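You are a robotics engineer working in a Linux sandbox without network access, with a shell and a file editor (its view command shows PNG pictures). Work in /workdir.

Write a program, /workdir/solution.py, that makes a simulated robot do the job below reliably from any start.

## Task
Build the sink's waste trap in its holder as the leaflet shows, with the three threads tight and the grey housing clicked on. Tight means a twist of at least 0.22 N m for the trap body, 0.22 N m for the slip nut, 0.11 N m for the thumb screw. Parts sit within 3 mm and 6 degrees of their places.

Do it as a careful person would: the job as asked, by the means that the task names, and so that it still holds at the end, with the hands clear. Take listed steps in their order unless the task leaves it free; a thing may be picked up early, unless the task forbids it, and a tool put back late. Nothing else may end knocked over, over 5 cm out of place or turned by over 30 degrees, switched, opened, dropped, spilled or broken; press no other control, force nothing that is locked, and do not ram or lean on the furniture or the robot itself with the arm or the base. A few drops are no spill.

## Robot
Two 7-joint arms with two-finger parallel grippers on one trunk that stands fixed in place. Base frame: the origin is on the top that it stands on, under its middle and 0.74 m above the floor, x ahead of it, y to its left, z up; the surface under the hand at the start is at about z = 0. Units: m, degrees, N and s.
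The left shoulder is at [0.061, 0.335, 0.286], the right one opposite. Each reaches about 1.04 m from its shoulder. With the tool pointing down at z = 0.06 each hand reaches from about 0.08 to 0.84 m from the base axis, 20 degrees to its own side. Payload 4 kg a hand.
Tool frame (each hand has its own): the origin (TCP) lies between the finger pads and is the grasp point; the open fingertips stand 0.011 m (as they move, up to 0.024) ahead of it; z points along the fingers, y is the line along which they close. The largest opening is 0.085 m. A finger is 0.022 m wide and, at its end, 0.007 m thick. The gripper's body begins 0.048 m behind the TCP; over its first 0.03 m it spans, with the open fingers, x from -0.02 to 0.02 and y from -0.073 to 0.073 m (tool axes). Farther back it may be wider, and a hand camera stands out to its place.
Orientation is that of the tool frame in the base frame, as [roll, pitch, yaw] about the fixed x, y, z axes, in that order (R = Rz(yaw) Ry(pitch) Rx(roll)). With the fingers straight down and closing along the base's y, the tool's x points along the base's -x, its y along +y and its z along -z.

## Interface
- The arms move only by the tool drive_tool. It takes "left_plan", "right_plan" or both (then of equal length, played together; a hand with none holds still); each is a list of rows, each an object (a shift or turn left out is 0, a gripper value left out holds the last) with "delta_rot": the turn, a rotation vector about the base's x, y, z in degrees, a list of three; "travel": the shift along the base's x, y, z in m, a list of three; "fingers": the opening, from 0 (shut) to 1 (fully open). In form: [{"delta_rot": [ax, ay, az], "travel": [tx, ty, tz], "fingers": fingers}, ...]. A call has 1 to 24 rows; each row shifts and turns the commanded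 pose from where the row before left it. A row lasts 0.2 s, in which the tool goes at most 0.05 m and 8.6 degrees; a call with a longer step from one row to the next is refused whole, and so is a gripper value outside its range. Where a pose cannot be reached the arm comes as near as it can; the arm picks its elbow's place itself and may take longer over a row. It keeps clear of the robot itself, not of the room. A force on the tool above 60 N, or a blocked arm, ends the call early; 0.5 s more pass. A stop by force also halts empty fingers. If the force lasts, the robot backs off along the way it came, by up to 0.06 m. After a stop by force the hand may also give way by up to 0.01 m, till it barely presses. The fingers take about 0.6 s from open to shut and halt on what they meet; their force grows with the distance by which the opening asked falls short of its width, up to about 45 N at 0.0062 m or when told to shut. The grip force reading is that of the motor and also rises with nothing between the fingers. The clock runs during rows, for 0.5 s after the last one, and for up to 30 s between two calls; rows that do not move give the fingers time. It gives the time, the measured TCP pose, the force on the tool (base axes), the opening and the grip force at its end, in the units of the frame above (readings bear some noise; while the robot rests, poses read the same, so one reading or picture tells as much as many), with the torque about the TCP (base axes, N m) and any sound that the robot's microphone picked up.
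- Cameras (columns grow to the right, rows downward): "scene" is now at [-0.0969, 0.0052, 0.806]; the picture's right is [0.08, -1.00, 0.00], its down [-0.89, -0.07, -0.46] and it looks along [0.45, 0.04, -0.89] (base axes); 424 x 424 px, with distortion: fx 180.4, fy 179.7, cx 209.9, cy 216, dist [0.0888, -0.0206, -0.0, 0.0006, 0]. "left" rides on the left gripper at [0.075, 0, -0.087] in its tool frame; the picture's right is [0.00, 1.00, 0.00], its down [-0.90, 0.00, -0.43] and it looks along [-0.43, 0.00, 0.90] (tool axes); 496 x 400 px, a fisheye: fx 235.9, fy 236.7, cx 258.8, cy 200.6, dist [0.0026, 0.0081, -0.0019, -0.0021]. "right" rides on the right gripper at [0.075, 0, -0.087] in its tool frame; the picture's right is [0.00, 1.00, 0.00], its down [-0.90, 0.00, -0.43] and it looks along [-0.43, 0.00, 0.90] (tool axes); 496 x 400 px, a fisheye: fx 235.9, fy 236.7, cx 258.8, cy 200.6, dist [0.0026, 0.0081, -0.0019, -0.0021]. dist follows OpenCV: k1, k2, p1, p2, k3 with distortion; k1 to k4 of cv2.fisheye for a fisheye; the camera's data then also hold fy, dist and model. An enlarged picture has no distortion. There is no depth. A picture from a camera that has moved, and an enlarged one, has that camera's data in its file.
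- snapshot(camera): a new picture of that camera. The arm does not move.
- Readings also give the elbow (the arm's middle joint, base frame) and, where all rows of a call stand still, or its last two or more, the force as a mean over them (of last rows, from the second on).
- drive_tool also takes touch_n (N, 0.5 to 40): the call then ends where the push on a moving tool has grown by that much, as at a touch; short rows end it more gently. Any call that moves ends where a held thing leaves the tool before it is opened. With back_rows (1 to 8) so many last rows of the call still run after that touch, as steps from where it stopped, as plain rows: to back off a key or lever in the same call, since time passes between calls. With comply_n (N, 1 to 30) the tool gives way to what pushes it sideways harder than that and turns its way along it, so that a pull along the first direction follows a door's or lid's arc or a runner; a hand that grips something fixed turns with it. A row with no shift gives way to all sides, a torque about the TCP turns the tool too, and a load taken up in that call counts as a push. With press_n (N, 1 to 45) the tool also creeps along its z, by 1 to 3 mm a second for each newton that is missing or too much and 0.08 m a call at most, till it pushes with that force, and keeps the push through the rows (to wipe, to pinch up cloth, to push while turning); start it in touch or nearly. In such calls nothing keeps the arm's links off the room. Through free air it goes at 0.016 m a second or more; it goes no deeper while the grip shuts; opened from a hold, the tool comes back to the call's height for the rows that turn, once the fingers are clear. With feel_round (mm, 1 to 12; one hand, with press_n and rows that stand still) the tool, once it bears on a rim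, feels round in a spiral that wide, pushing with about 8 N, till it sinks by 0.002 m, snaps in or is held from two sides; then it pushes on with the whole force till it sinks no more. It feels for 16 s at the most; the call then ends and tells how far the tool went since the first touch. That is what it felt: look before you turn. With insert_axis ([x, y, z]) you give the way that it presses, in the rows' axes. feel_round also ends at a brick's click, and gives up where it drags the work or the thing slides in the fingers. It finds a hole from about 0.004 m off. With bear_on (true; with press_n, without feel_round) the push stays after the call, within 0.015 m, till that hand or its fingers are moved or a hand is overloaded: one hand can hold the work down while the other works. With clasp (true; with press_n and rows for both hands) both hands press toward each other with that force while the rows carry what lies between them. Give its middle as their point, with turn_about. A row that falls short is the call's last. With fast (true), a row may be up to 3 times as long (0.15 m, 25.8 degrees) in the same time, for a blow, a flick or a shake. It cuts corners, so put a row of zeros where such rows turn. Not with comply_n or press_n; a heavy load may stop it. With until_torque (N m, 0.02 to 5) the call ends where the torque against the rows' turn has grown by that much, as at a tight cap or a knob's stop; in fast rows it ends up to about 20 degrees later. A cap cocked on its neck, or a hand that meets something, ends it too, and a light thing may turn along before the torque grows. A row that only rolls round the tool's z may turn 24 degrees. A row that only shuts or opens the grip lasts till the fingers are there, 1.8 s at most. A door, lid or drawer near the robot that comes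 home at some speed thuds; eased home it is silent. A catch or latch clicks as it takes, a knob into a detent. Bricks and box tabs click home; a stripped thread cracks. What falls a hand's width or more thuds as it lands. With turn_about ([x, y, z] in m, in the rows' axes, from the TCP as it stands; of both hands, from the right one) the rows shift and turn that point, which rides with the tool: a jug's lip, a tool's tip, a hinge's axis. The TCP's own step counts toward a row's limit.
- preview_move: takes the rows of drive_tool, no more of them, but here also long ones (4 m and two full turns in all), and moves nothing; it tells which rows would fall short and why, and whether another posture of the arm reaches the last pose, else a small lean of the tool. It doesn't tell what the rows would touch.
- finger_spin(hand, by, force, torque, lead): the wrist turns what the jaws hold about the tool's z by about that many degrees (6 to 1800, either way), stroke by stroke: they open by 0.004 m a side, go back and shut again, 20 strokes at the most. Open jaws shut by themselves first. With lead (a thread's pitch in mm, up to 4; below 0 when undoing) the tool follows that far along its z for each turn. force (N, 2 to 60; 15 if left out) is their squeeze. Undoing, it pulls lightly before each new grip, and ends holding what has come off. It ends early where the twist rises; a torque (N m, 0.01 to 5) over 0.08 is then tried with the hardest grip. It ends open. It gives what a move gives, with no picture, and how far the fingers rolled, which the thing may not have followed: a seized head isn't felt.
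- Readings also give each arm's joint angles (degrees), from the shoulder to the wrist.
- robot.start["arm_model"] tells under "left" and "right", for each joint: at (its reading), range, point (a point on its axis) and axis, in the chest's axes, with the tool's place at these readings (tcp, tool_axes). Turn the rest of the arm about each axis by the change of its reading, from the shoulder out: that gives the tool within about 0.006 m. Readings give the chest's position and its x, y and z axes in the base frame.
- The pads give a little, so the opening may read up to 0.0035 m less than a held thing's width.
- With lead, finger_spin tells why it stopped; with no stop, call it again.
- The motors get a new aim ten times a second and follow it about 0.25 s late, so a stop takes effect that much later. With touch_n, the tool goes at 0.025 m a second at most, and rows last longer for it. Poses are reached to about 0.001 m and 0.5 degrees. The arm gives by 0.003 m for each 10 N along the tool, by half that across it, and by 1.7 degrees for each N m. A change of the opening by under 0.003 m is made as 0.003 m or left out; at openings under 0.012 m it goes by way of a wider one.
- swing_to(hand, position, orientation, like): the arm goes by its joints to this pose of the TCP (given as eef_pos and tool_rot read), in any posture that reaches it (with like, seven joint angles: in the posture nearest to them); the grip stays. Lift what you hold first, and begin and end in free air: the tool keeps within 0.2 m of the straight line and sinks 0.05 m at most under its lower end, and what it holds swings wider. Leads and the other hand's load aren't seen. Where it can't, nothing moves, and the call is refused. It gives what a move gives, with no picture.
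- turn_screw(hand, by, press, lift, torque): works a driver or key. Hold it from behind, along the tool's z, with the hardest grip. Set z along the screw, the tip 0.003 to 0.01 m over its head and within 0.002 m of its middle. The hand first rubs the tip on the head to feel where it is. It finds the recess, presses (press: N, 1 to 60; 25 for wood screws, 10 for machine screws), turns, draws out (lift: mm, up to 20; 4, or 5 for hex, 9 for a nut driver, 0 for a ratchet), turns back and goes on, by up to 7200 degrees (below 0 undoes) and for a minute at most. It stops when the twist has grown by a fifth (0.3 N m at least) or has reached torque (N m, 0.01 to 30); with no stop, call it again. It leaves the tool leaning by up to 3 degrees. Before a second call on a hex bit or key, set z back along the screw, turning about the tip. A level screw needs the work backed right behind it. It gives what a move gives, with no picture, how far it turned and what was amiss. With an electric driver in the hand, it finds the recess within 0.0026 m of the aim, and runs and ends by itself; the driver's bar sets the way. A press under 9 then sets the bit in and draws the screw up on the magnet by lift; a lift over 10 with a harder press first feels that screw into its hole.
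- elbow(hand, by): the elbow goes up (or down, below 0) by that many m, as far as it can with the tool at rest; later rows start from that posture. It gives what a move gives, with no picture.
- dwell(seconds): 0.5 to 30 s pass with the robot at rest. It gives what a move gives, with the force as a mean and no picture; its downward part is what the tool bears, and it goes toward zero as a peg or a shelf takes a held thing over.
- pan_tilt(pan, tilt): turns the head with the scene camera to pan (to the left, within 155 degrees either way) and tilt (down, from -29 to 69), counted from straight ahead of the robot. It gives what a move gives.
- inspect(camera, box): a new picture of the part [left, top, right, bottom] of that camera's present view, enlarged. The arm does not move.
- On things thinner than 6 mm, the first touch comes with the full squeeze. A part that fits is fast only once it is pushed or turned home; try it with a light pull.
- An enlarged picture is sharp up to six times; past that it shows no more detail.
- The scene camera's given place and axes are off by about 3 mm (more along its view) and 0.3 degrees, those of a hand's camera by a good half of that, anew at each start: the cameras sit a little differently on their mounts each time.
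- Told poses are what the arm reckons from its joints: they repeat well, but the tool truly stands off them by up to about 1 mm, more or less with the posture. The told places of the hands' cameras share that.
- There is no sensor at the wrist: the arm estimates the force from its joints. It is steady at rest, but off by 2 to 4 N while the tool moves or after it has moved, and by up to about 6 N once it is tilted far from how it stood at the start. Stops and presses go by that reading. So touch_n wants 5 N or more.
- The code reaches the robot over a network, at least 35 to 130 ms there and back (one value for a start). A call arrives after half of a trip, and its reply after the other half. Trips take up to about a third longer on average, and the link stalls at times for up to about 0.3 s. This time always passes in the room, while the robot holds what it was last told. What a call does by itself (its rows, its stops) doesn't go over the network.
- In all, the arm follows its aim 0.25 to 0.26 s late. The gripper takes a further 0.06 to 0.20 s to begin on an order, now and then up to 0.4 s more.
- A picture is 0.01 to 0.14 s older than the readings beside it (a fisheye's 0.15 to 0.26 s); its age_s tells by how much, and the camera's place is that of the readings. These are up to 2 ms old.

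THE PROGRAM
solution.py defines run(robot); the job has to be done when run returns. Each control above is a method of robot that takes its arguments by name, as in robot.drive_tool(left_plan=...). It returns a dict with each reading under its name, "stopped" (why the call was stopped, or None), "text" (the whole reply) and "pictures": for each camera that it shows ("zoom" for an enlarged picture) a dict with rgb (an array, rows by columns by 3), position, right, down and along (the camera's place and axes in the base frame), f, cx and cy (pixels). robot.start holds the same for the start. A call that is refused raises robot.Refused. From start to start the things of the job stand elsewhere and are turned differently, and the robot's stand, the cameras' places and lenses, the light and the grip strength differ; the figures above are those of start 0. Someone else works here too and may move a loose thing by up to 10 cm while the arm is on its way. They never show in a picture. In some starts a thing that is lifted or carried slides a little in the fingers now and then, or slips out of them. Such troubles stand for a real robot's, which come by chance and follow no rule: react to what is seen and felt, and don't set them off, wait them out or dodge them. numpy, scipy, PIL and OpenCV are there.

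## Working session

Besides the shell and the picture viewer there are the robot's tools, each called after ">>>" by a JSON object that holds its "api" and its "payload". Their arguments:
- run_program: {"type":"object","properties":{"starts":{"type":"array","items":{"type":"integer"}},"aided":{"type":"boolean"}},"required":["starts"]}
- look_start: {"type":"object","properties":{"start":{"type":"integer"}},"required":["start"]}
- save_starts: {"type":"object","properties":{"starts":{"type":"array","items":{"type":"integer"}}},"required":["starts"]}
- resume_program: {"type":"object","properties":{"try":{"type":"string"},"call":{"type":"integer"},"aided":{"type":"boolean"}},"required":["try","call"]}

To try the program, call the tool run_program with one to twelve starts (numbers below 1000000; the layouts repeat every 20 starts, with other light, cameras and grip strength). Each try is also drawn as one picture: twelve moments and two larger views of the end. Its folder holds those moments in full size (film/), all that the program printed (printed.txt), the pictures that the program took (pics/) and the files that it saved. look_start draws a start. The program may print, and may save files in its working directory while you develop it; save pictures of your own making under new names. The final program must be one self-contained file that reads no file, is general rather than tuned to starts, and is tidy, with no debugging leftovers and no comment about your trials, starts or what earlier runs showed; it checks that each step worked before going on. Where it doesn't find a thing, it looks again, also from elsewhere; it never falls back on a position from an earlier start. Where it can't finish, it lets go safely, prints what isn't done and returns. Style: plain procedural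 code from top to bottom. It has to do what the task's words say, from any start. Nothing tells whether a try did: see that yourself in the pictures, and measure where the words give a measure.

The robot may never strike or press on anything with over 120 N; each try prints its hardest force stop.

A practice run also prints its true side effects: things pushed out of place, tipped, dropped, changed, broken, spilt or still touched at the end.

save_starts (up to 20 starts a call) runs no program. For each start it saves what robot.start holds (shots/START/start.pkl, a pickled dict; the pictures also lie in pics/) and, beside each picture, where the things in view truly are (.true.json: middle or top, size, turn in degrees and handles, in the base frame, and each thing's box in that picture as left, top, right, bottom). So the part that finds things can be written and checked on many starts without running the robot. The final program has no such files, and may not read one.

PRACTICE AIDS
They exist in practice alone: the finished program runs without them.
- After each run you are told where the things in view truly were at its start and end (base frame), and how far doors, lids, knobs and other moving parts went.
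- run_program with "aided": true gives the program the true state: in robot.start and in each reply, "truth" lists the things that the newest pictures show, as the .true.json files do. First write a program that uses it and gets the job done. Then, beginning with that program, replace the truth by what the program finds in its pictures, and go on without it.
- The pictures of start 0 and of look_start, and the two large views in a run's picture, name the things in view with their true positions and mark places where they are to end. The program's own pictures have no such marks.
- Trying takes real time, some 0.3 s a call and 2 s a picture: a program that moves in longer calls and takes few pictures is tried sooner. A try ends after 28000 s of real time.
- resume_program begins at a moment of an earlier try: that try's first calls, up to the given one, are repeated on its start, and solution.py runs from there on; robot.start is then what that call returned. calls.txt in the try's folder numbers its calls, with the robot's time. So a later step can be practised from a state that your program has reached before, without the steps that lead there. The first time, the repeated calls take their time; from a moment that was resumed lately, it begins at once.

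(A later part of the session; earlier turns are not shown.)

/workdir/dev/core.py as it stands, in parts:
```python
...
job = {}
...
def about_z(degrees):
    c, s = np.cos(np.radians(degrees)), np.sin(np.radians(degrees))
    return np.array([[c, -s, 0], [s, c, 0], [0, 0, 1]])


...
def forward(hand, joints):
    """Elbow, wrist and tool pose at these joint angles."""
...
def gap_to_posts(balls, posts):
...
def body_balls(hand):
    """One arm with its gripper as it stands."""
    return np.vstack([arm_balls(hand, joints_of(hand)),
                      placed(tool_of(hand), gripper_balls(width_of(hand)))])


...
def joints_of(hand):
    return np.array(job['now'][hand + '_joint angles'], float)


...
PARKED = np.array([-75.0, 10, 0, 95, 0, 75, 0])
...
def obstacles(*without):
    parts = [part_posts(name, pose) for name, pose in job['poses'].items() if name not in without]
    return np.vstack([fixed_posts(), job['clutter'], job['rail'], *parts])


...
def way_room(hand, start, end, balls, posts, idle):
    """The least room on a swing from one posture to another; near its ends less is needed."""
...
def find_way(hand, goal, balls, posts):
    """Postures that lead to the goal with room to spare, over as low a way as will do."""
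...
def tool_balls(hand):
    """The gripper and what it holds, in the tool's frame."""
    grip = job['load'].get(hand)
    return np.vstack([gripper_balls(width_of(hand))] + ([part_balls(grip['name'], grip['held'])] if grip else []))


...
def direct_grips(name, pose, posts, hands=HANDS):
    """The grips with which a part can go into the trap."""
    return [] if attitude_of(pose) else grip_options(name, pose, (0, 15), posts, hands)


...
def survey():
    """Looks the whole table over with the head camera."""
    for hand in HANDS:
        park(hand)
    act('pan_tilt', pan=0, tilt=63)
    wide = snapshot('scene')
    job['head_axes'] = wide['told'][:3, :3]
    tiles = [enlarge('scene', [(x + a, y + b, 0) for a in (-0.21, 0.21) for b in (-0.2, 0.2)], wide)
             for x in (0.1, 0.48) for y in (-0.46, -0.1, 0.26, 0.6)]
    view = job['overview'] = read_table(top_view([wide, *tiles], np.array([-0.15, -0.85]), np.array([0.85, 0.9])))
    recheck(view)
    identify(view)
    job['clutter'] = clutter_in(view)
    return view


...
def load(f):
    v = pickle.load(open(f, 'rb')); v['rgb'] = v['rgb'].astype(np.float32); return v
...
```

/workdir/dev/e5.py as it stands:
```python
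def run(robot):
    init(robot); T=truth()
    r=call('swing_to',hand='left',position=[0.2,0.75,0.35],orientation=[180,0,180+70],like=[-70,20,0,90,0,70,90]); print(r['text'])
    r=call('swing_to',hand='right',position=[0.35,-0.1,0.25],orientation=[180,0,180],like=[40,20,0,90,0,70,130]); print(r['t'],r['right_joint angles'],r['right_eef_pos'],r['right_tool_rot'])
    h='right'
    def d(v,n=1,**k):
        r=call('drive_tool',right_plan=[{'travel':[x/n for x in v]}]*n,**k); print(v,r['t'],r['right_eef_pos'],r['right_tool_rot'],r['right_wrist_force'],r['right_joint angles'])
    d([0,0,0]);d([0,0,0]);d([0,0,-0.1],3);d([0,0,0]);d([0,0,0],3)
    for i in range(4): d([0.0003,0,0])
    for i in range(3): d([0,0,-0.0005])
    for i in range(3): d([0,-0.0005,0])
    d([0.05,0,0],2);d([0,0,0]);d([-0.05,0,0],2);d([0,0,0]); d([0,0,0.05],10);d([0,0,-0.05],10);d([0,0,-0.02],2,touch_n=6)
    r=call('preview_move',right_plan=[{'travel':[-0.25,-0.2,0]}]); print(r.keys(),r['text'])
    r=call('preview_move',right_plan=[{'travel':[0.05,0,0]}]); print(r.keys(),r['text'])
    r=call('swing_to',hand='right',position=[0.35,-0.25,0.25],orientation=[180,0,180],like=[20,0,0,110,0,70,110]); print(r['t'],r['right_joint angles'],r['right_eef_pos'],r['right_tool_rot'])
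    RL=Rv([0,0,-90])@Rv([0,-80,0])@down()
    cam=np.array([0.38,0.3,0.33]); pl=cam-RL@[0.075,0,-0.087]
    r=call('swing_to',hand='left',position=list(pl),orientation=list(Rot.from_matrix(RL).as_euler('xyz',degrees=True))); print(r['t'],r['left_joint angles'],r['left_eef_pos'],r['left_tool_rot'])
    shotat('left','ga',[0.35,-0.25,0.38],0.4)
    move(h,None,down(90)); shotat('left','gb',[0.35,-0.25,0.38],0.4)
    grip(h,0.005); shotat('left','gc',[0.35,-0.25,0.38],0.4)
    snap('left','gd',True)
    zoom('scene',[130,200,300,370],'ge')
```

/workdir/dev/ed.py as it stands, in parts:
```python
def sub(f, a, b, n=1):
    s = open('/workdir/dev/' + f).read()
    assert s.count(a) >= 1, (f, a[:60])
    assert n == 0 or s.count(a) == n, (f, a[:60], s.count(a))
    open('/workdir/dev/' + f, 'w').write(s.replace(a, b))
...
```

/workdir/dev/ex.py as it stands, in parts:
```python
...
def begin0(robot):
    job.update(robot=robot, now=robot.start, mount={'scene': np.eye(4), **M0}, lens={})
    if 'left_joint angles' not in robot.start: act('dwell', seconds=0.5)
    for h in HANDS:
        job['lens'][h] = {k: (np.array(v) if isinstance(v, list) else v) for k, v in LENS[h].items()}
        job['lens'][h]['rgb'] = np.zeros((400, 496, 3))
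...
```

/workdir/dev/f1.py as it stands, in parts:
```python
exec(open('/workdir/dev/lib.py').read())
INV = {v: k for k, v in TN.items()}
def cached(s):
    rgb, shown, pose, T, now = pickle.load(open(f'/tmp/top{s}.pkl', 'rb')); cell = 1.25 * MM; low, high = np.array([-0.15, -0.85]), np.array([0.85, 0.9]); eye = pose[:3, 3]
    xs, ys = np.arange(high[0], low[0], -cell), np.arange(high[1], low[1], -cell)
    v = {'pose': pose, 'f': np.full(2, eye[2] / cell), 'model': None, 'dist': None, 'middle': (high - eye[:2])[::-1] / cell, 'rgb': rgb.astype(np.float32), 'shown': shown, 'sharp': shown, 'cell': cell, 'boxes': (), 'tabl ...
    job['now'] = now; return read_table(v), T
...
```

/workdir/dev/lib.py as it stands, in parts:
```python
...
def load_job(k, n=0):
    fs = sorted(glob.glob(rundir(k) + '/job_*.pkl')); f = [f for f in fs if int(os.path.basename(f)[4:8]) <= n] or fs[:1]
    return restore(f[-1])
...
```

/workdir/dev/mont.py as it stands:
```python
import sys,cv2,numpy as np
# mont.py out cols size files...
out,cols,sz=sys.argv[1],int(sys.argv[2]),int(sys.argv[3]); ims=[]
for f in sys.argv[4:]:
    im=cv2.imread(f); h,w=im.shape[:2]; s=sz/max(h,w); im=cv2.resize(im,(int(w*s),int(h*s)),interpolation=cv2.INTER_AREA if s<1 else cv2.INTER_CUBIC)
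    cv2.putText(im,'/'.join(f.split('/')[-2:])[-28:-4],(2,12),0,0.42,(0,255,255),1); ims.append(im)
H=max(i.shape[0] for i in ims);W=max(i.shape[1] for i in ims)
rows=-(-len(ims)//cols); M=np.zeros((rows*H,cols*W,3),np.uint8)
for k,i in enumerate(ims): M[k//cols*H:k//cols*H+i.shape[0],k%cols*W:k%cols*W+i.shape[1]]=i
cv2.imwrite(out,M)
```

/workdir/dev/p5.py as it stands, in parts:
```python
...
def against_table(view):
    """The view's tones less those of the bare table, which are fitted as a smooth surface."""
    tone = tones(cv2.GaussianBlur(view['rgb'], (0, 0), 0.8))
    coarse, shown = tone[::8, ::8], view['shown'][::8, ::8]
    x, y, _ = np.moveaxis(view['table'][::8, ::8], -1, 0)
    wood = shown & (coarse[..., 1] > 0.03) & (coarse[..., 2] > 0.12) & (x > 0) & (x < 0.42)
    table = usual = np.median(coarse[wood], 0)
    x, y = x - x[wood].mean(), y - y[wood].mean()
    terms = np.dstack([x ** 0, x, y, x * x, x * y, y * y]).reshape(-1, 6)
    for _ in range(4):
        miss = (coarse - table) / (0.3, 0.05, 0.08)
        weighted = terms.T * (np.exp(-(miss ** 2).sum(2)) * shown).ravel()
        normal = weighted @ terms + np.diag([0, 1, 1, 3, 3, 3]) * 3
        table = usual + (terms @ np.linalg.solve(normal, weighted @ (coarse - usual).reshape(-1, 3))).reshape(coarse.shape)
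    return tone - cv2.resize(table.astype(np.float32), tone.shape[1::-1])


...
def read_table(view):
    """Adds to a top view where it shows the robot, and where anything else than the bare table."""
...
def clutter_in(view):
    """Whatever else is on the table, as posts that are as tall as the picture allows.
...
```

```bash
cd /workdir/runs/059_start44 && ls pics | wc -l; ls pics | sed -n '1,400p' | grep png | tr '\n' ' ' | cut -c1-2500; ls film; ls v03[3-6]*
```

```text
504
000_left.png 000_right.png 000_scene.png 008_scene.png 009_zoom.png 010_zoom.png 011_zoom.png 012_zoom.png 013_zoom.png 014_zoom.png 015_zoom.png 016_zoom.png 021_zoom.png 025_zoom.png 029_zoom.png 032_zoom.png 036_zoom.png 039_zoom.png 049_zoom.png 052_zoom.png 056_zoom.png 059_zoom.png 063_zoom.png 066_zoom.png 075_zoom.png 091_zoom.png 096_zoom.png 1001_zoom.png 1004_zoom.png 1007_zoom.png 1010_zoom.png 1017_zoom.png 1028_zoom.png 1029_zoom.png 1038_zoom.png 1042_zoom.png 1052_zoom.png 1056_zoom.png 1063_zoom.png 1070_zoom.png 1082_zoom.png 108_zoom.png 1114_zoom.png 114_zoom.png 127_zoom.png 131_zoom.png 141_zoom.png 143_zoom.png 149_zoom.png 160_zoom.png 164_zoom.png 171_zoom.png 175_zoom.png 192_zoom.png 202_zoom.png 211_zoom.png 221_zoom.png 225_zoom.png 235_zoom.png 239_zoom.png 257_zoom.png 265_zoom.png 277_zoom.png 281_zoom.png 287_zoom.png 294_zoom.png 304_zoom.png 308_zoom.png 318_zoom.png 320_zoom.png 326_zoom.png 341_zoom.png 345_zoom.png 355_zoom.png 361_zoom.png 374_zoom.png 382_zoom.png 390_left.png 391_zoom.png 395_zoom.png 399_zoom.png 403_zoom.png 406_zoom.png 409_scene.png 410_zoom.png 411_zoom.png 412_zoom.png 413_zoom.png 414_zoom.png 415_zoom.png 416_zoom.png 417_zoom.png 422_zoom.png 427_zoom.png 434_left.png 435_zoom.png 439_left.png 440_zoom.png 446_zoom.png 449_zoom.png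 452_zoom.png 456_zoom.png 462_zoom.png 465_zoom.png 468_left.png 469_zoom.png 472_zoom.png 477_zoom.png 482_left.png 483_zoom.png 488_right.png 489_zoom.png 492_zoom.png 497_zoom.png 502_zoom.png 507_zoom.png 511_right.png 512_zoom.png 518_left.png 519_zoom.png 522_zoom.png 527_zoom.png 530_zoom.png 538_zoom.png 542_right.png 543_zoom.png 549_left.png 550_zoom.png 554_right.png 555_zoom.png 558_zoom.png 563_zoom.png 568_right.png 569_zoom.png 574_left.png 575_zoom.png 578_left.png 579_zoom.png 582_scene.png 583_zoom.png 584_zoom.png 585_zoom.png 586_zoom.png 587_zoom.png 588_zoom.png 589_zoom.png 590_zoom.png 594_zoom.png 598_zoom.png 601_left.png 602_zoom.png 605_scene.png 606_zoom.png 607_zoom.png 608_zoom.png 609_zoom.png 610_zoom.png 611_zoom.png 612_zoom.png 613_zoom.png 617_zoom.png 622_zoom.png 627_zoom.png 632_zoom.png 641_left.png 642_zoom.png 646_left.png 647_zoom.png 650_zoom.png 653_zoom.png 661_zoom.png 664_zoom.png 671_zoom.png 674_zoom.png 677_left.png 678_zoom.png 681_zoom.png 686_zoom.png 692_zoom.png 697_zoom.png 700_zoom.png 703_zoom.png 706_left.png 707_zoom.png 710_left.png 711_zoom.png 717_right.png 718_zoom.png 721_zoom.png 726_zoom.png 733
00_0s.png
01_85s.png
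02_163s.png
03_255s.png
04_404s.png
05_685s.png
06_967s.png
07_1274s.png
08_1537s.png
09_1914s.png
10_2327s.png
11_2798s.png
v0333_nut.jpg
v0333_nut.pkl
v0341_housing.jpg
v0341_housing.pkl
v0357_housing.jpg
v0357_housing.pkl
v0357_housing_b.jpg
v0357_housing_b.pkl
v0363_housing.jpg
v0363_housing.pkl
v0363_housing_b.jpg
v0363_housing_b.pkl
```

```bash
cd /workdir/runs/059_start44 && python3 /workdir/dev/mont.py /tmp/m.png 3 480 pics/008_scene.png pics/374_zoom.png pics/382_zoom.png pics/390_left.png pics/391_zoom.png pics/409_scene.png; cat pics/382_zoom.json | head -c 600; cat pics/*.true.json 2>/dev/null | head -c 100
```

```text
{"position": [0.3717, 0.2621, 0.2712], "right": [0.2713, 0.9602, 0.0665], "down": [0.9457, -0.2787, 0.167], "along": [0.179, 0.0176, -0.9837], "f": 1264.5, "cx": 329.1, "cy": 339.1, "age_s": 0.174}
```

View /tmp/m.png

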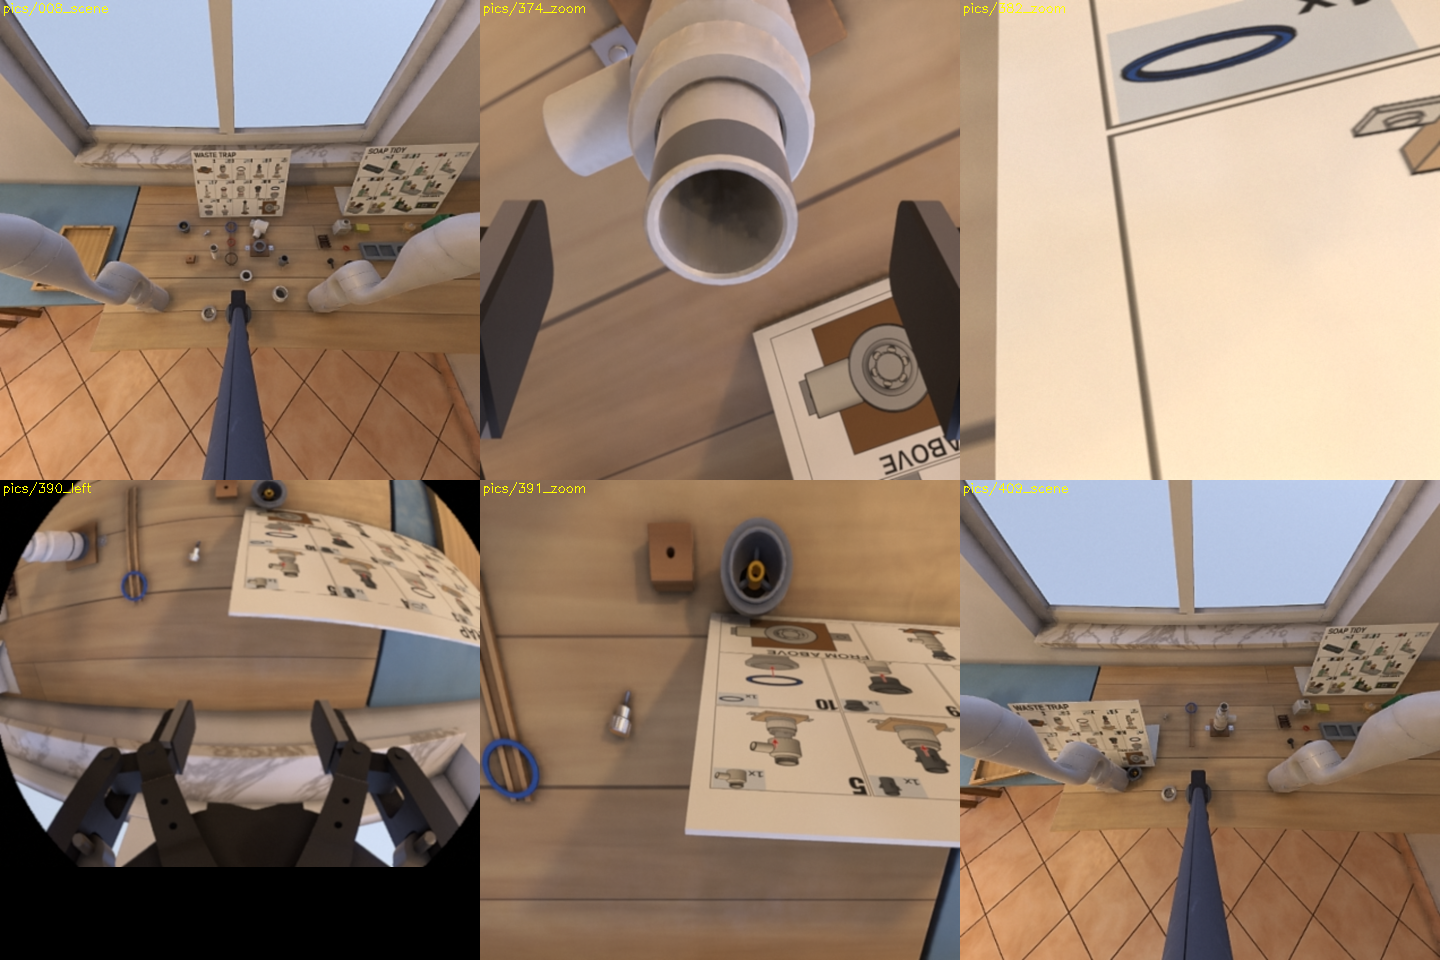

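```bash
cd /workdir/dev && cat > /tmp/a1.py <<'E'
exec(open('/workdir/dev/lib.py').read())
load_job('059_start44', 333)
c = job['clutter']
print(len(c))
import matplotlib
E
python3 -c "import matplotlib" ; cat > /tmp/a1.py <<'E'
exec(open('/workdir/dev/lib.py').read())
load_job('059_start44', 333)
c = job['clutter']
def draw(c, path=None, name='/tmp/m.png'):
    S = 900
    im = np.full((int(1.0*S), int(1.8*S), 3), 255, np.uint8)
    P = lambda x, y: (int((0.9 - y)*S), int((0.85 - x)*S))
    for x, y, r, b, t in sorted(c.tolist(), key=lambda p: p[4]):
        col = cv2.applyColorMap(np.array([[min(255, t/0.3*255)]], np.uint8), cv2.COLORMAP_JET)[0,0].tolist()
        cv2.circle(im, P(x, y), int(r*S), col, -1)
    for p in path if path is not None else []:
        cv2.circle(im, P(*p[:2]), 3, (0,0,0), -1); cv2.putText(im, f'{p[2]*1000:.0f}', P(*p[:2]), 0, 0.4, (0,0,0))
    cv2.imwrite(name, im)
job['now']['right_gripper_width'] = 0.0758
job['now']['left_joint angles'] = PARKED
job['now']['left_eef_pos'] = forward('left', PARKED)[2][:3,3]
grips = direct_grips('housing', job['poses']['housing'], obstacles('housing'))
for g in grips[:8]: print(g['hand'], g['room'], g['merit'], g['joints'].round())
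g = grips[0]
way = [joints_of('right')] + find_way('right', g['joints'], tool_balls('right'), obstacles())
path = []
for a, b in zip(way, way[1:]):
    print(a.round(), b.round(), way_room('right', a, b, tool_balls('right'), obstacles(), body_balls('left')))
    path += [forward('right', q)[2][:3,3] for q in np.linspace(a, b, 30)]
draw(obstacles(), path)
E
OMP_NUM_THREADS=1 python3 /tmp/a1.py; cat ../runs/059_start44/pics/000_scene.true.json 2>/dev/null | head -c 300; ls ../shots | head -30
```

```text
right 0.01534699772059488 0.008397559578142162 [ 53.  69.  -0.  24. -14.  93. 112.]
left 0.011292557050796527 0.00680424633321206 [  1.  27.   0. 112. -14.  53. 143.]
left 0.010945780889987862 0.006387337896550377 [-19.  37. -42. 105.  21.  63. 147.]
left 0.01182032418544917 0.005486489313068894 [  41.   37.   42.  105.  -23.   64. -153.]
left 0.00916140109979215 0.004363638591496862 [  3.  29.   0. 109. -10.  56. 153.]
left 0.008954607388565274 0.004301686721262804 [-22.  36. -43. 106.  18.  60. 137.]
left 0.007305361391795124 0.0018794012348203 [  6.  30.  -0. 106.  -6.  58. -17.]
left 0.006716478726031851 0.0015192525651494177 [ 16.  30.   0. 106.   4.  59.  11.]
[-73.  10.   3.  95.  -0.  75.   1.] [ 53.  69.  -0.  24. -14.  93. 112.] 0.022673064353379267
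0
1
10
11
12
13
14
15
16
17
18
19
2
3
4
5
6
7
8
9Traceback (most recent call last):
  File "<string>", line 1, in <module>
    import matplotlib
ModuleNotFoundError: No module named 'matplotlib'
```

View /tmp/m.png

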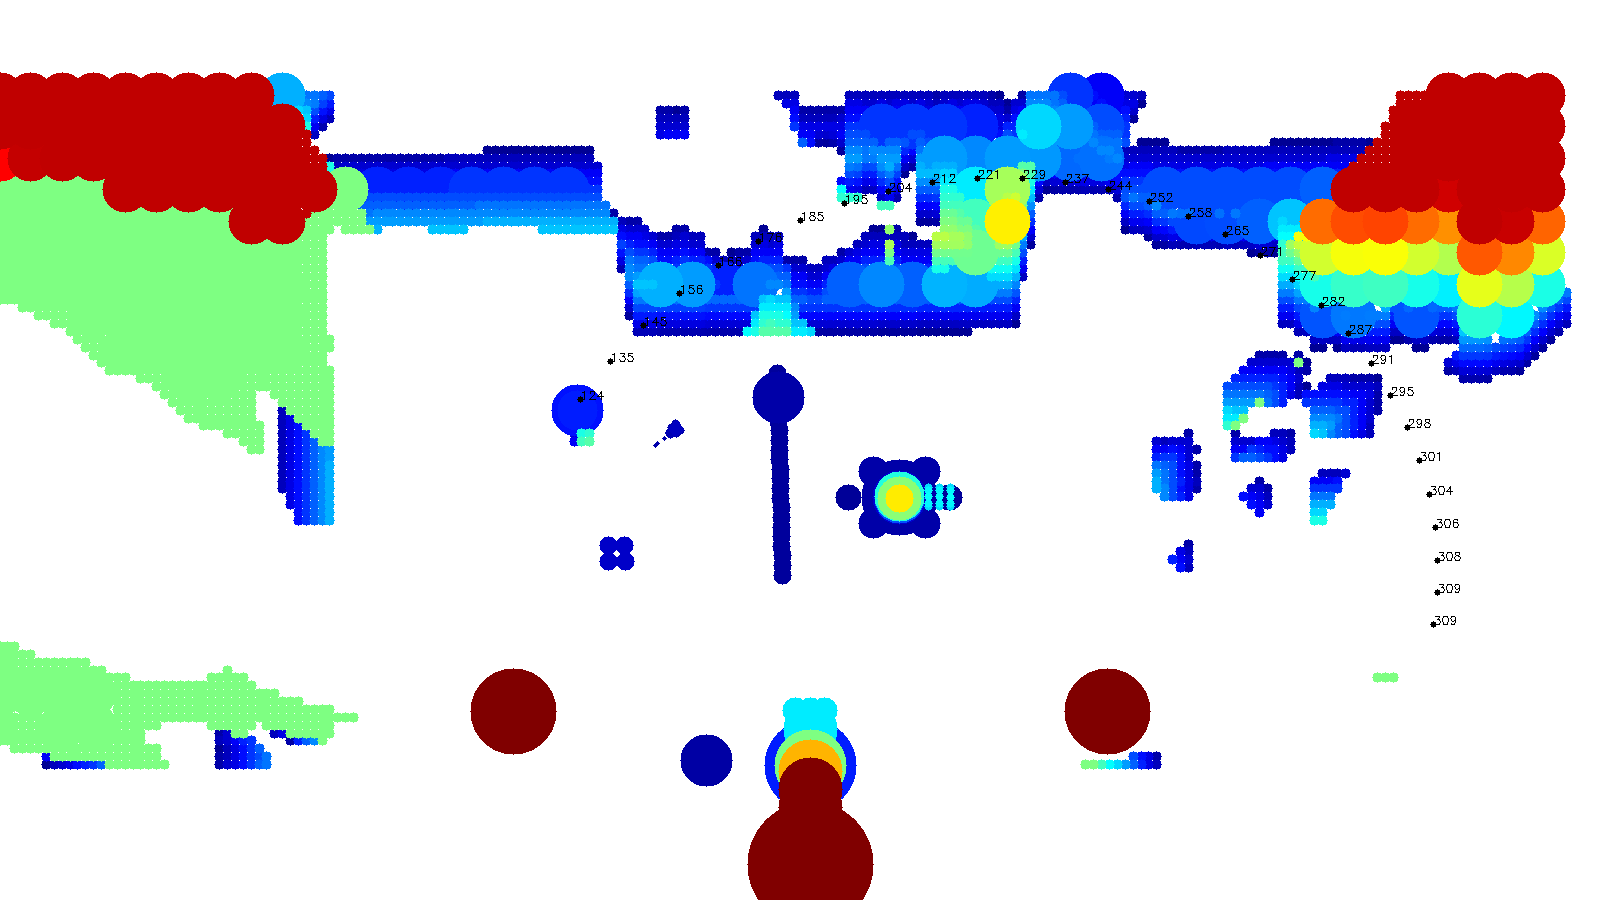

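```bash
cd /workdir && ls shots | tr '\n' ' '; ls shots/0 shots/0/pics; python3 - <<'E'
import json, glob
import numpy as np
for s in range(20):
    f = glob.glob(f'/workdir/shots/{s}/pics/*scene*.true.json')
    t = json.load(open(f[0]))
    t = t if isinstance(t, list) else t.get('things', t)
    if s == 0: print([x for x in t if 'leaflet' in x['name']])
    print(s, '; '.join(f"{x['name']} c{np.round(x['centre'],3).tolist()} yaw {x.get('yaw')} sz {x.get('size')}" for x in t if 'leaflet' in x['name']))
E
cat dev/f1.py
```

```text
0 1 10 11 12 13 14 15 16 17 18 19 2 3 4 5 6 7 8 9 shots/0:
pics
start.pkl

shots/0/pics:
000_left.json
000_left.png
000_left.true.json
000_right.json
000_right.png
000_right.true.json
000_scene.json
000_scene.png
000_scene.true.json
[{'name': 'trap leaflet', 'centre': [0.614, 0.012, 0.133], 'size': [0.42, 0.193, 0.265], 'yaw': -88.0, 'tilt': 0, 'foot_top_z': [0.0, 0.265], 'box': [175, 118, 269, 185]}]
0 trap leaflet c[0.614, 0.012, 0.133] yaw -88.0 sz [0.42, 0.193, 0.265]
1 trap leaflet c[0.62, 0.176, 0.133] yaw -91.0 sz [0.42, 0.193, 0.265]
2 trap leaflet c[0.622, 0.01, 0.133] yaw -90.0 sz [0.42, 0.193, 0.265]
3 trap leaflet c[0.595, 0.004, 0.133] yaw -90.0 sz [0.42, 0.193, 0.265]
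4 trap leaflet c[0.573, -0.015, 0.133] yaw -89.0 sz [0.42, 0.193, 0.265]
5 trap leaflet c[0.511, 0.108, 0.133] yaw -88.0 sz [0.42, 0.193, 0.265]
6 trap leaflet c[0.613, 0.054, 0.133] yaw -89.0 sz [0.42, 0.193, 0.265]
7 trap leaflet c[0.622, 0.21, 0.133] yaw -90.0 sz [0.42, 0.193, 0.265]
8 trap leaflet c[0.617, -0.127, 0.133] yaw -90.0 sz [0.42, 0.193, 0.265]
9 trap leaflet c[0.619, 0.024, 0.133] yaw -90.0 sz [0.42, 0.193, 0.265]
10 trap leaflet c[0.604, 0.001, 0.133] yaw -89.0 sz [0.42, 0.193, 0.265]
11 trap leaflet c[0.624, 0.019, 0.133] yaw -90.0 sz [0.42, 0.193, 0.265]
12 trap leaflet c[0.608, 0.163, 0.133] yaw -89.0 sz [0.42, 0.193, 0.265]
13 trap leaflet c[0.622, 0.01, 0.133] yaw -90.0 sz [0.42, 0.193, 0.265]
14 trap leaflet c[0.608, -0.027, 0.133] yaw -91.0 sz [0.42, 0.193, 0.265]
15 trap leaflet c[0.623, 0.008, 0.133] yaw -91.0 sz [0.42, 0.193, 0.265]
16 trap leaflet c[0.625, -0.011, 0.133] yaw -90.0 sz [0.42, 0.193, 0.265]
17 trap leaflet c[0.622, -0.09, 0.133] yaw -90.0 sz [0.42, 0.193, 0.265]
18 trap leaflet c[0.514, 0.082, 0.133] yaw -90.0 sz [0.42, 0.193, 0.265]
19 trap leaflet c[0.622, -0.09, 0.133] yaw -90.0 sz [0.42, 0.193, 0.265]
exec(open('/workdir/dev/lib.py').read())
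INV = {v: k for k, v in TN.items()}
def cached(s):
    rgb, shown, pose, T, now = pickle.load(open(f'/tmp/top{s}.pkl', 'rb')); cell = 1.25 * MM; low, high = np.array([-0.15, -0.85]), np.array([0.85, 0.9]); eye = pose[:3, 3]
    xs, ys = np.arange(high[0], low[0], -cell), np.arange(high[1], low[1], -cell)
    v = {'pose': pose, 'f': np.full(2, eye[2] / cell), 'model': None, 'dist': None, 'middle': (high - eye[:2])[::-1] / cell, 'rgb': rgb.astype(np.float32), 'shown': shown, 'sharp': shown, 'cell': cell, 'boxes': (), 'table': np.dstack([*np.meshgrid(xs, ys, indexing='ij'), np.zeros((len(xs), len(ys)))])}
    job['now'] = now; return read_table(v), T
if __name__ == '__main__':
  for s in map(int, sys.argv[1:]):
    t0 = time.time(); v, T = cached(s)
    job.update(poses={}, load={}, doubts=[], handled=set(), unproven=set(), rail=np.zeros((0,5)), last_seen={}, bystanders=np.zeros((0,5)))
    identify(v); out = []
    T = T if isinstance(T, dict) else {t['name']: t for t in T}
    for n in USUAL_MATCH:
        if n not in job['poses']: out.append(n + ' MISSING'); continue
        p = job['poses'][n]; sc = match(v, n, p, np.zeros((1, 3)), 1.0)[0] / USUAL_MATCH[n]
        t = T.get(TN.get(n))
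        if n != 'holder' and (not t or norm((middle_of(n, p) - t['centre'])[:2]) > .015 + .01 * (n == 'body')): out.append(f'{n} WRONG {sc:.2f} {middle_of(n,p).round(2)}')
        elif sc < .7: out.append(f'{n} {sc:.2f}')
    C = clutter_in(v); h = job['poses']['holder'][:3, 3]
    print(s, f'{time.time()-t0:.0f}s', f"yaw {heading(job['poses']['holder'][:3,0]):.0f}", 'near', (np.hypot(*(C[:, :2] - h[:2]).T) < .09).sum(), '; '.join(out), flush=True)
```

```bash
cd /workdir && ls runs/*/overview_*.pkl | awk -F/ '{print $2}' | sort -u | tr '\n' ' '; ls /tmp/top*.pkl | wc -l; df -h /workdir /tmp | tail -2; cat > /tmp/a2.py <<'E'
exec(open('/workdir/dev/lib.py').read())
tiles = []
for s in (40,41,42,44,45,48,52,54,58,59):
    load_job(f'059_start{s}', 0)
    v = job['overview']
    im = v['rgb'][:, :, ::-1].astype(np.uint8).copy()
    im2 = im.copy(); im2[v['things'] > 0] = (0.5 * im2[v['things'] > 0] + (0, 0, 120))
    t = np.hstack([im[:450], im2[:450]])
    t = cv2.resize(t, None, fx=0.55, fy=0.42, interpolation=cv2.INTER_AREA); cv2.putText(t, str(s), (5, 20), 0, 0.7, (0,255,0), 2)
    tiles.append(t)
cv2.imwrite('/tmp/m.png', np.vstack(tiles))
E
OMP_NUM_THREADS=1 python3 /tmp/a2.py
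```

```text
038_start0 039_start1 039_start2 039_start3 039_start4 040_start1 041_start3 041_start4 041_start5 041_start6 041_start7 041_start8 042_start10 042_start3 042_start5 042_start6 042_start7 042_start9 043_start3 043_start5 044_start10 044_start11 044_start3 044_start6 044_start7 044_start9 046_start12 046_start13 046_start14 046_start15 046_start16 046_start17 047_start18 047_start19 047_start2 047_start4 048_start18 049_start4 050_start18 051_start4 052_start19 053_start2 054_start4 055_start13 056_start16 057_start19 058_start18 059_start40 059_start41 059_start42 059_start44 059_start45 059_start48 059_start52 059_start54 059_start58 059_start59 20
/dev/vda        252G   13G   69G  16% /
/dev/vda        252G   13G   69G  16% /
```

View /tmp/m.png

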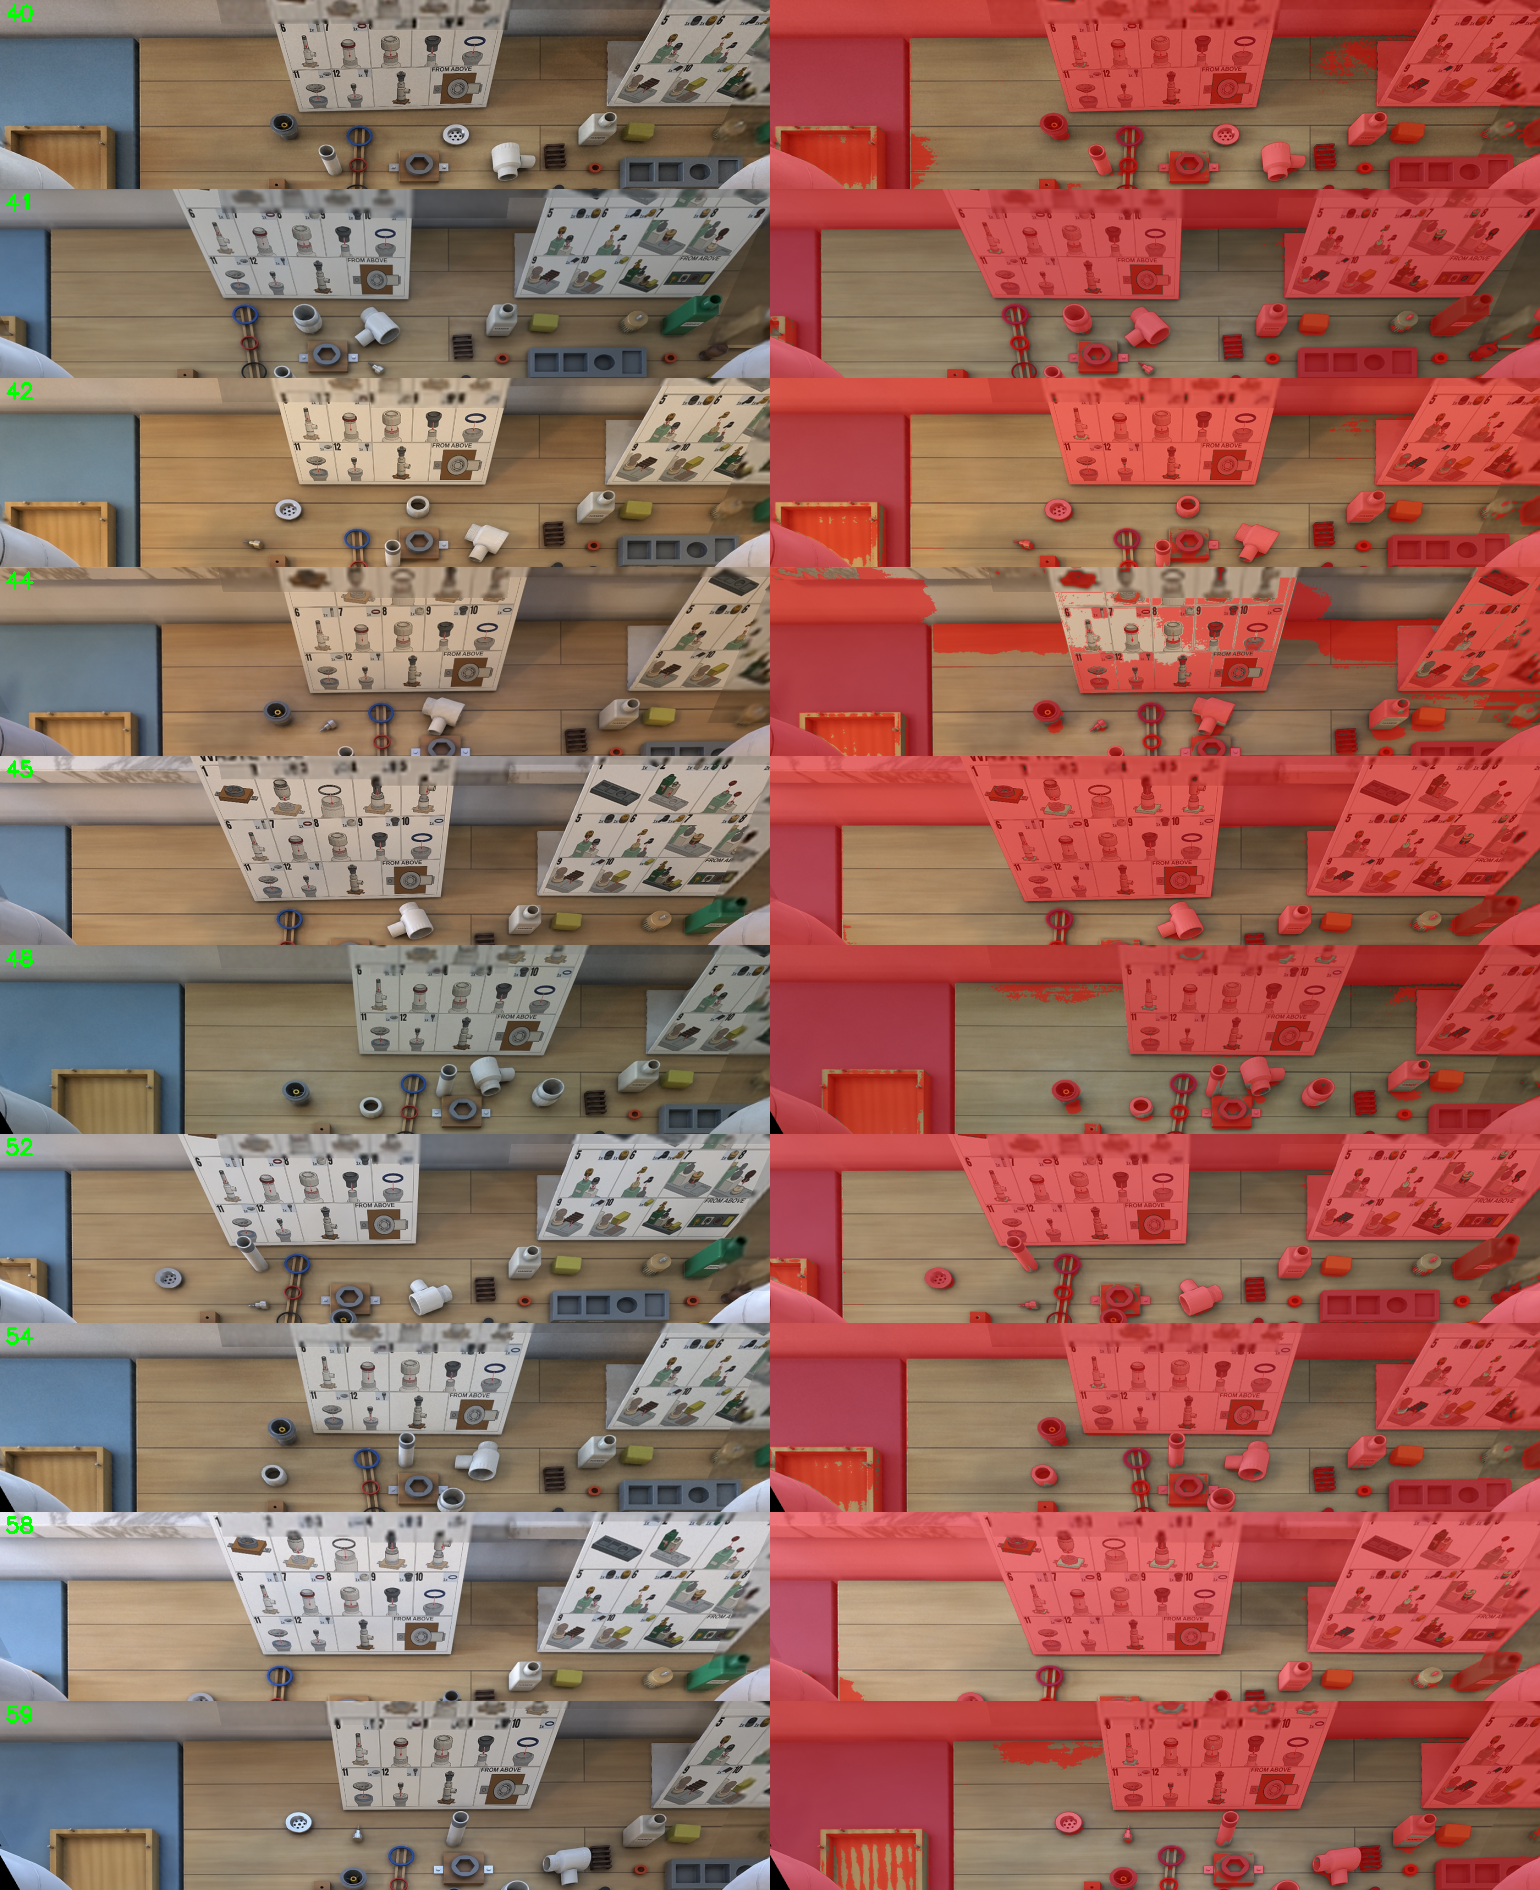

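```bash
cd /workdir/dev && cp p?.py bak/ && cat ed.py && cat > /tmp/e.py <<'E'
exec(open('/workdir/dev/ed.py').read())
sub('p5.py', """    table = usual = np.median(coarse[wood], 0)
    x, y = x - x[wood].mean(), y - y[wood].mean()
""", """    table = usual = np.median(coarse[wood], 0)
    shown = shown & (x > -0.08) & (x < 0.5)
    x, y = np.clip(x, -0.08, 0.5) - x[wood].mean(), y - y[wood].mean()
""")
E
python3 /tmp/e.py; cat > /tmp/a3.py <<'E'
exec(open('/workdir/dev/lib.py').read())
import json
exec(open('/workdir/dev/f1.py').read().split("if __name__")[0].split('\n', 1)[1])
def leaf(s):
    t = json.load(open(f'/workdir/shots/{s % 20}/pics/000_scene.true.json'))
    t = t if isinstance(t, list) else t['things']
    return [x for x in t if x['name'] == 'trap leaflet'][0]
def short(s, C):
    t = leaf(s); cx, cy, _ = t['centre']; R = about_z(t['yaw'] + 90)
    pts = np.array([(np.array([cx, cy, 0]) + R @ [-0.0965 + u * 0.15, w, u * 0.265]) for u in np.linspace(0.05, 1, 12) for w in np.linspace(-0.205, 0.205, 22)])
    gaps = np.array([gap_to_posts(np.r_[p, 0][None], C) for p in pts])
    return gaps.max(), (gaps > 0.01).mean()
views = [(s, 'c') for s in range(100, 120)] + [(int(d.split('start')[1]), d.split('/')[-1]) for d in sorted(glob.glob('/workdir/runs/0*')) if glob.glob(d + '/job_*cup.pkl') and d.split('/')[-1][:3] in ('038', '039', '041', '042', '044', '046', '047', '059')]
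seen = set(); tiles = []
for s, d in views:
    if s in seen: continue
    seen.add(s)
    if d == 'c':
        v, T = cached(s); job.update(poses={}, load={}, doubts=[], handled=set(), unproven=set(), rail=np.zeros((0,5)), last_seen={}, bystanders=np.zeros((0,5)))
    else:
        load_job(d, 0); v = job['overview']; robot = v['robot']; v = read_table(v); v['robot'] = robot; v.pop('known', None)
    C = clutter_in(v)
    g, f = short(s, C)
    print(s, f'{g*1000:.0f} {f:.2f}', end=' | ', flush=True)
    if s in (44,) or g > 0.02:
        im = v['rgb'][:, :, ::-1].astype(np.uint8).copy()
        im2 = im.copy(); im2[v['things'] > 0] = (0.5 * im2[v['things'] > 0] + (0, 0, 120))
        t = cv2.resize(np.hstack([im[:450], im2[:450]]), None, fx=0.55, fy=0.42, interpolation=cv2.INTER_AREA); cv2.putText(t, str(s), (5, 20), 0, 0.7, (0,255,0), 2)
        tiles.append(t)
cv2.imwrite('/tmp/m.png', np.vstack(tiles[:8]))
E
OMP_NUM_THREADS=1 python3 /tmp/a3.py
```

```text
def sub(f, a, b, n=1):
    s = open('/workdir/dev/' + f).read()
    assert s.count(a) >= 1, (f, a[:60])
    assert n == 0 or s.count(a) == n, (f, a[:60], s.count(a))
    open('/workdir/dev/' + f, 'w').write(s.replace(a, b))
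def cut(f, start, end, new):
    s = open('/workdir/dev/' + f).read()
    assert s.count(start) == 1, (f, start, s.count(start))
    i = s.index(start); k = s.index(end, i + len(start)) if end else len(s)
    open('/workdir/dev/' + f, 'w').write(s[:i] + new + s[k:])
100 20 0.23 | 101 15 0.14 | 102 13 0.02 | 103 13 0.09 | 104 12 0.04 | 105 16 0.10 | 106 18 0.18 | 107 12 0.06 | 108 12 0.05 | 109 45 0.16 | 110 14 0.06 | 111 13 0.04 | 112 22 0.26 | 113 13 0.05 | 114 52 0.35 | 115 15 0.10 | 116 9 0.00 | 117 15 0.08 | 118 15 0.20 | 119 55 0.44 | 0 55 0.38 | 1 14 0.07 | 2 15 0.10 | 3 53 0.15 | 4 12 0.08 | 5 14 0.06 | 6 14 0.08 | 7 14 0.09 | 8 14 0.11 | 10 51 0.20 | 9 13 0.08 | 11 13 0.04 | 12 24 0.10 | 13 34 0.18 | 14 14 0.08 | 15 13 0.05 | 16 71 0.34 | 17 20 0.12 | 18 12 0.09 | 19 11 0.02 | 40 16 0.08 | 41 16 0.07 | 42 12 0.05 | 44 13 0.06 | 45 16 0.07 | 48 14 0.06 | 52 22 0.16 | 54 14 0.08 | 58 14 0.06 | 59 12 0.02 | 
```

View /tmp/m.png

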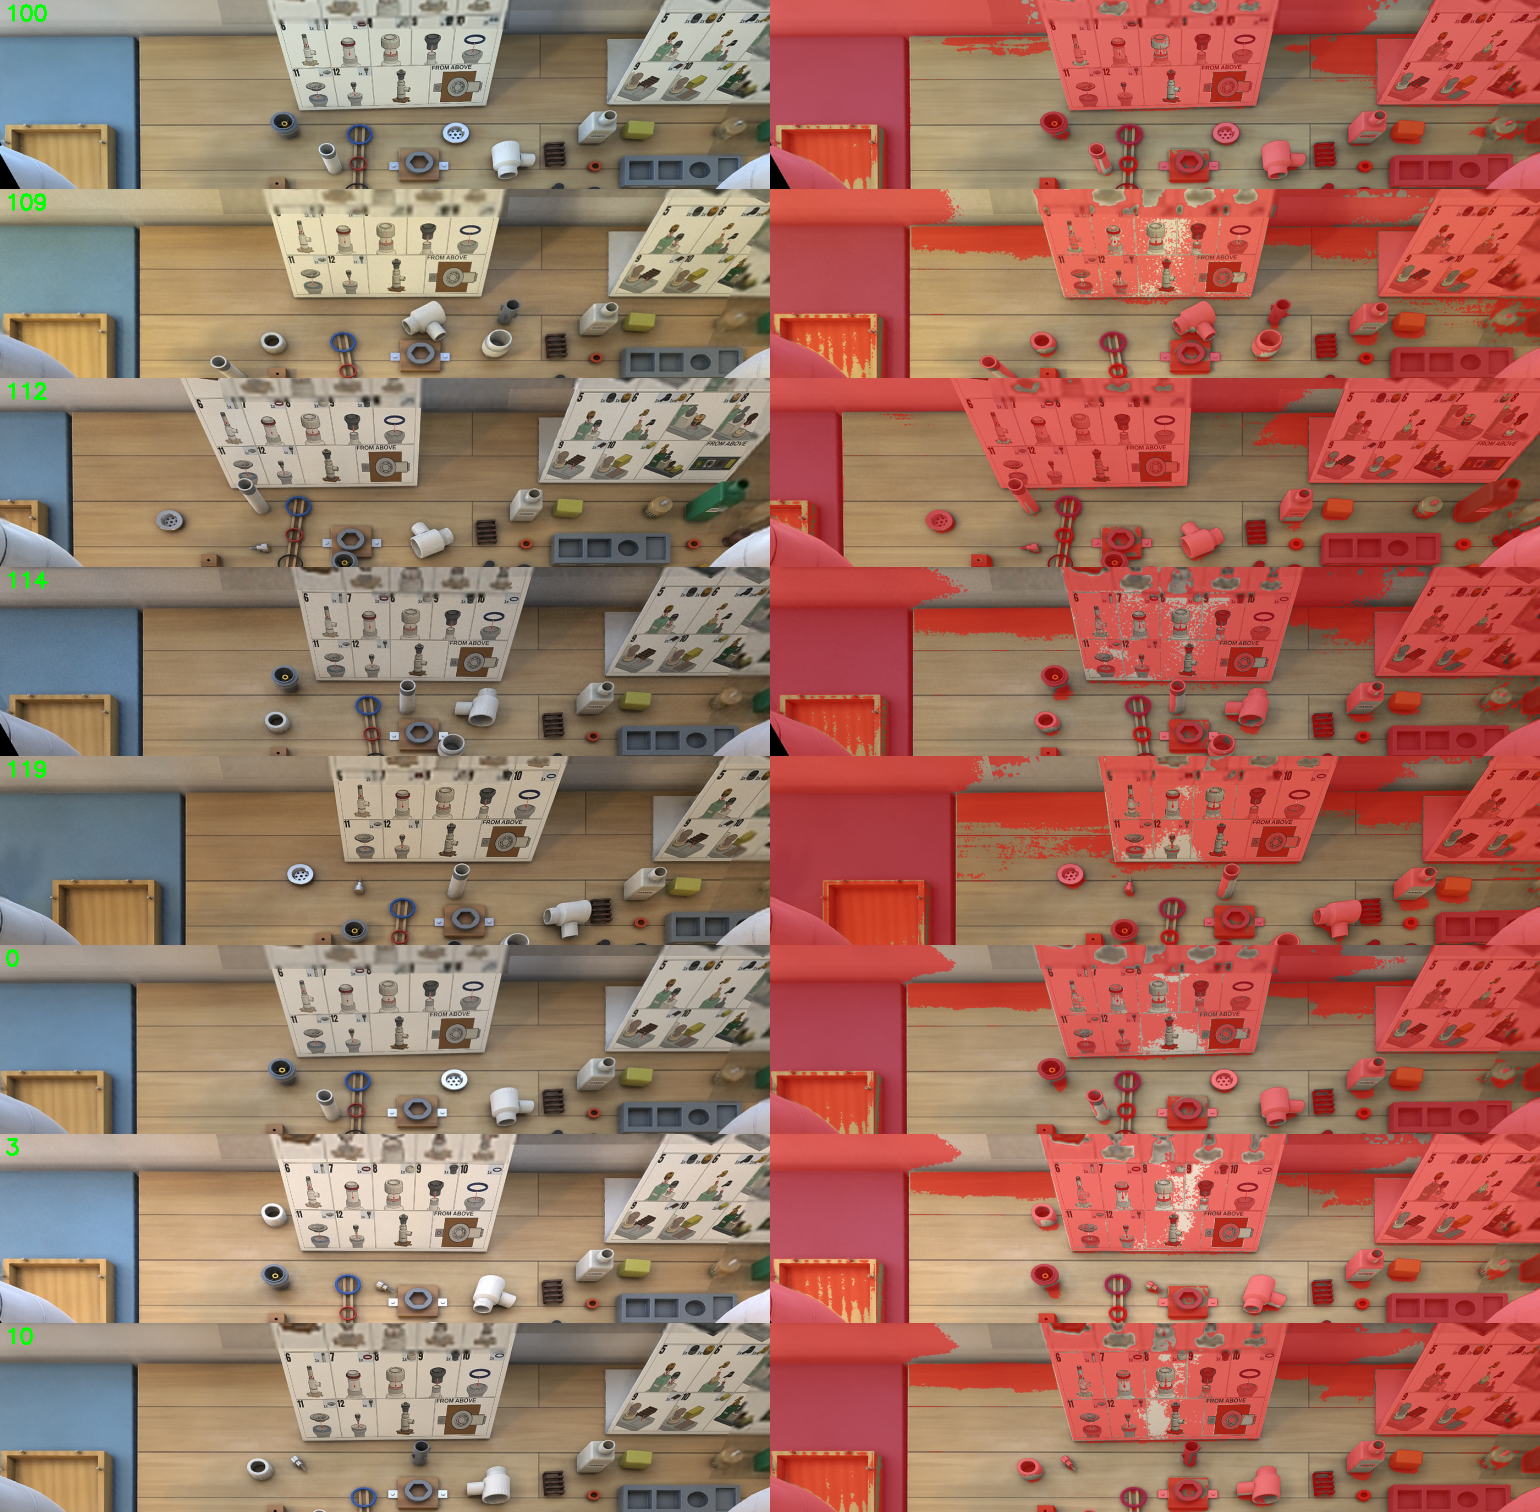

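```bash
cd /workdir/dev && cp bak/p5.py p5.py && cat > /tmp/a4.py <<'E'
exec(open('/workdir/dev/lib.py').read())
exec(open('/workdir/dev/f1.py').read().split("if __name__")[0].split('\n', 1)[1])
tiles = []
for s, d in [(114,'c'), (109,'c'), (112,'c'), (119, 'c'), (44,'059_start44'), (45,'059_start45'), (48,'059_start48'), (41,'059_start41'), (3, '039_start3')]:
    if d == 'c': v, T = cached(s)
    else: load_job(d, 0); v = job['overview']
    bright = v['tones'][..., 0].astype(np.float32)
    ink = cv2.morphologyEx(bright, cv2.MORPH_BLACKHAT, np.ones((1, 13)))
    dens = cv2.blur((ink > 0.15).astype(np.float32), (65, 65))
    a = cv2.applyColorMap(np.clip(ink * 500, 0, 255).astype(np.uint8), cv2.COLORMAP_JET)
    b = cv2.applyColorMap(np.clip(dens * 1000, 0, 255).astype(np.uint8), cv2.COLORMAP_JET)
    t = cv2.resize(np.hstack([a[:450], b[:450]]), None, fx=0.55, fy=0.42, interpolation=cv2.INTER_AREA); cv2.putText(t, str(s), (5, 20), 0, 0.7, (0,255,0), 2)
    tiles.append(t)
cv2.imwrite('/tmp/m.png', np.vstack(tiles))
E
OMP_NUM_THREADS=1 python3 /tmp/a4.py
```

```text
(no output)
```

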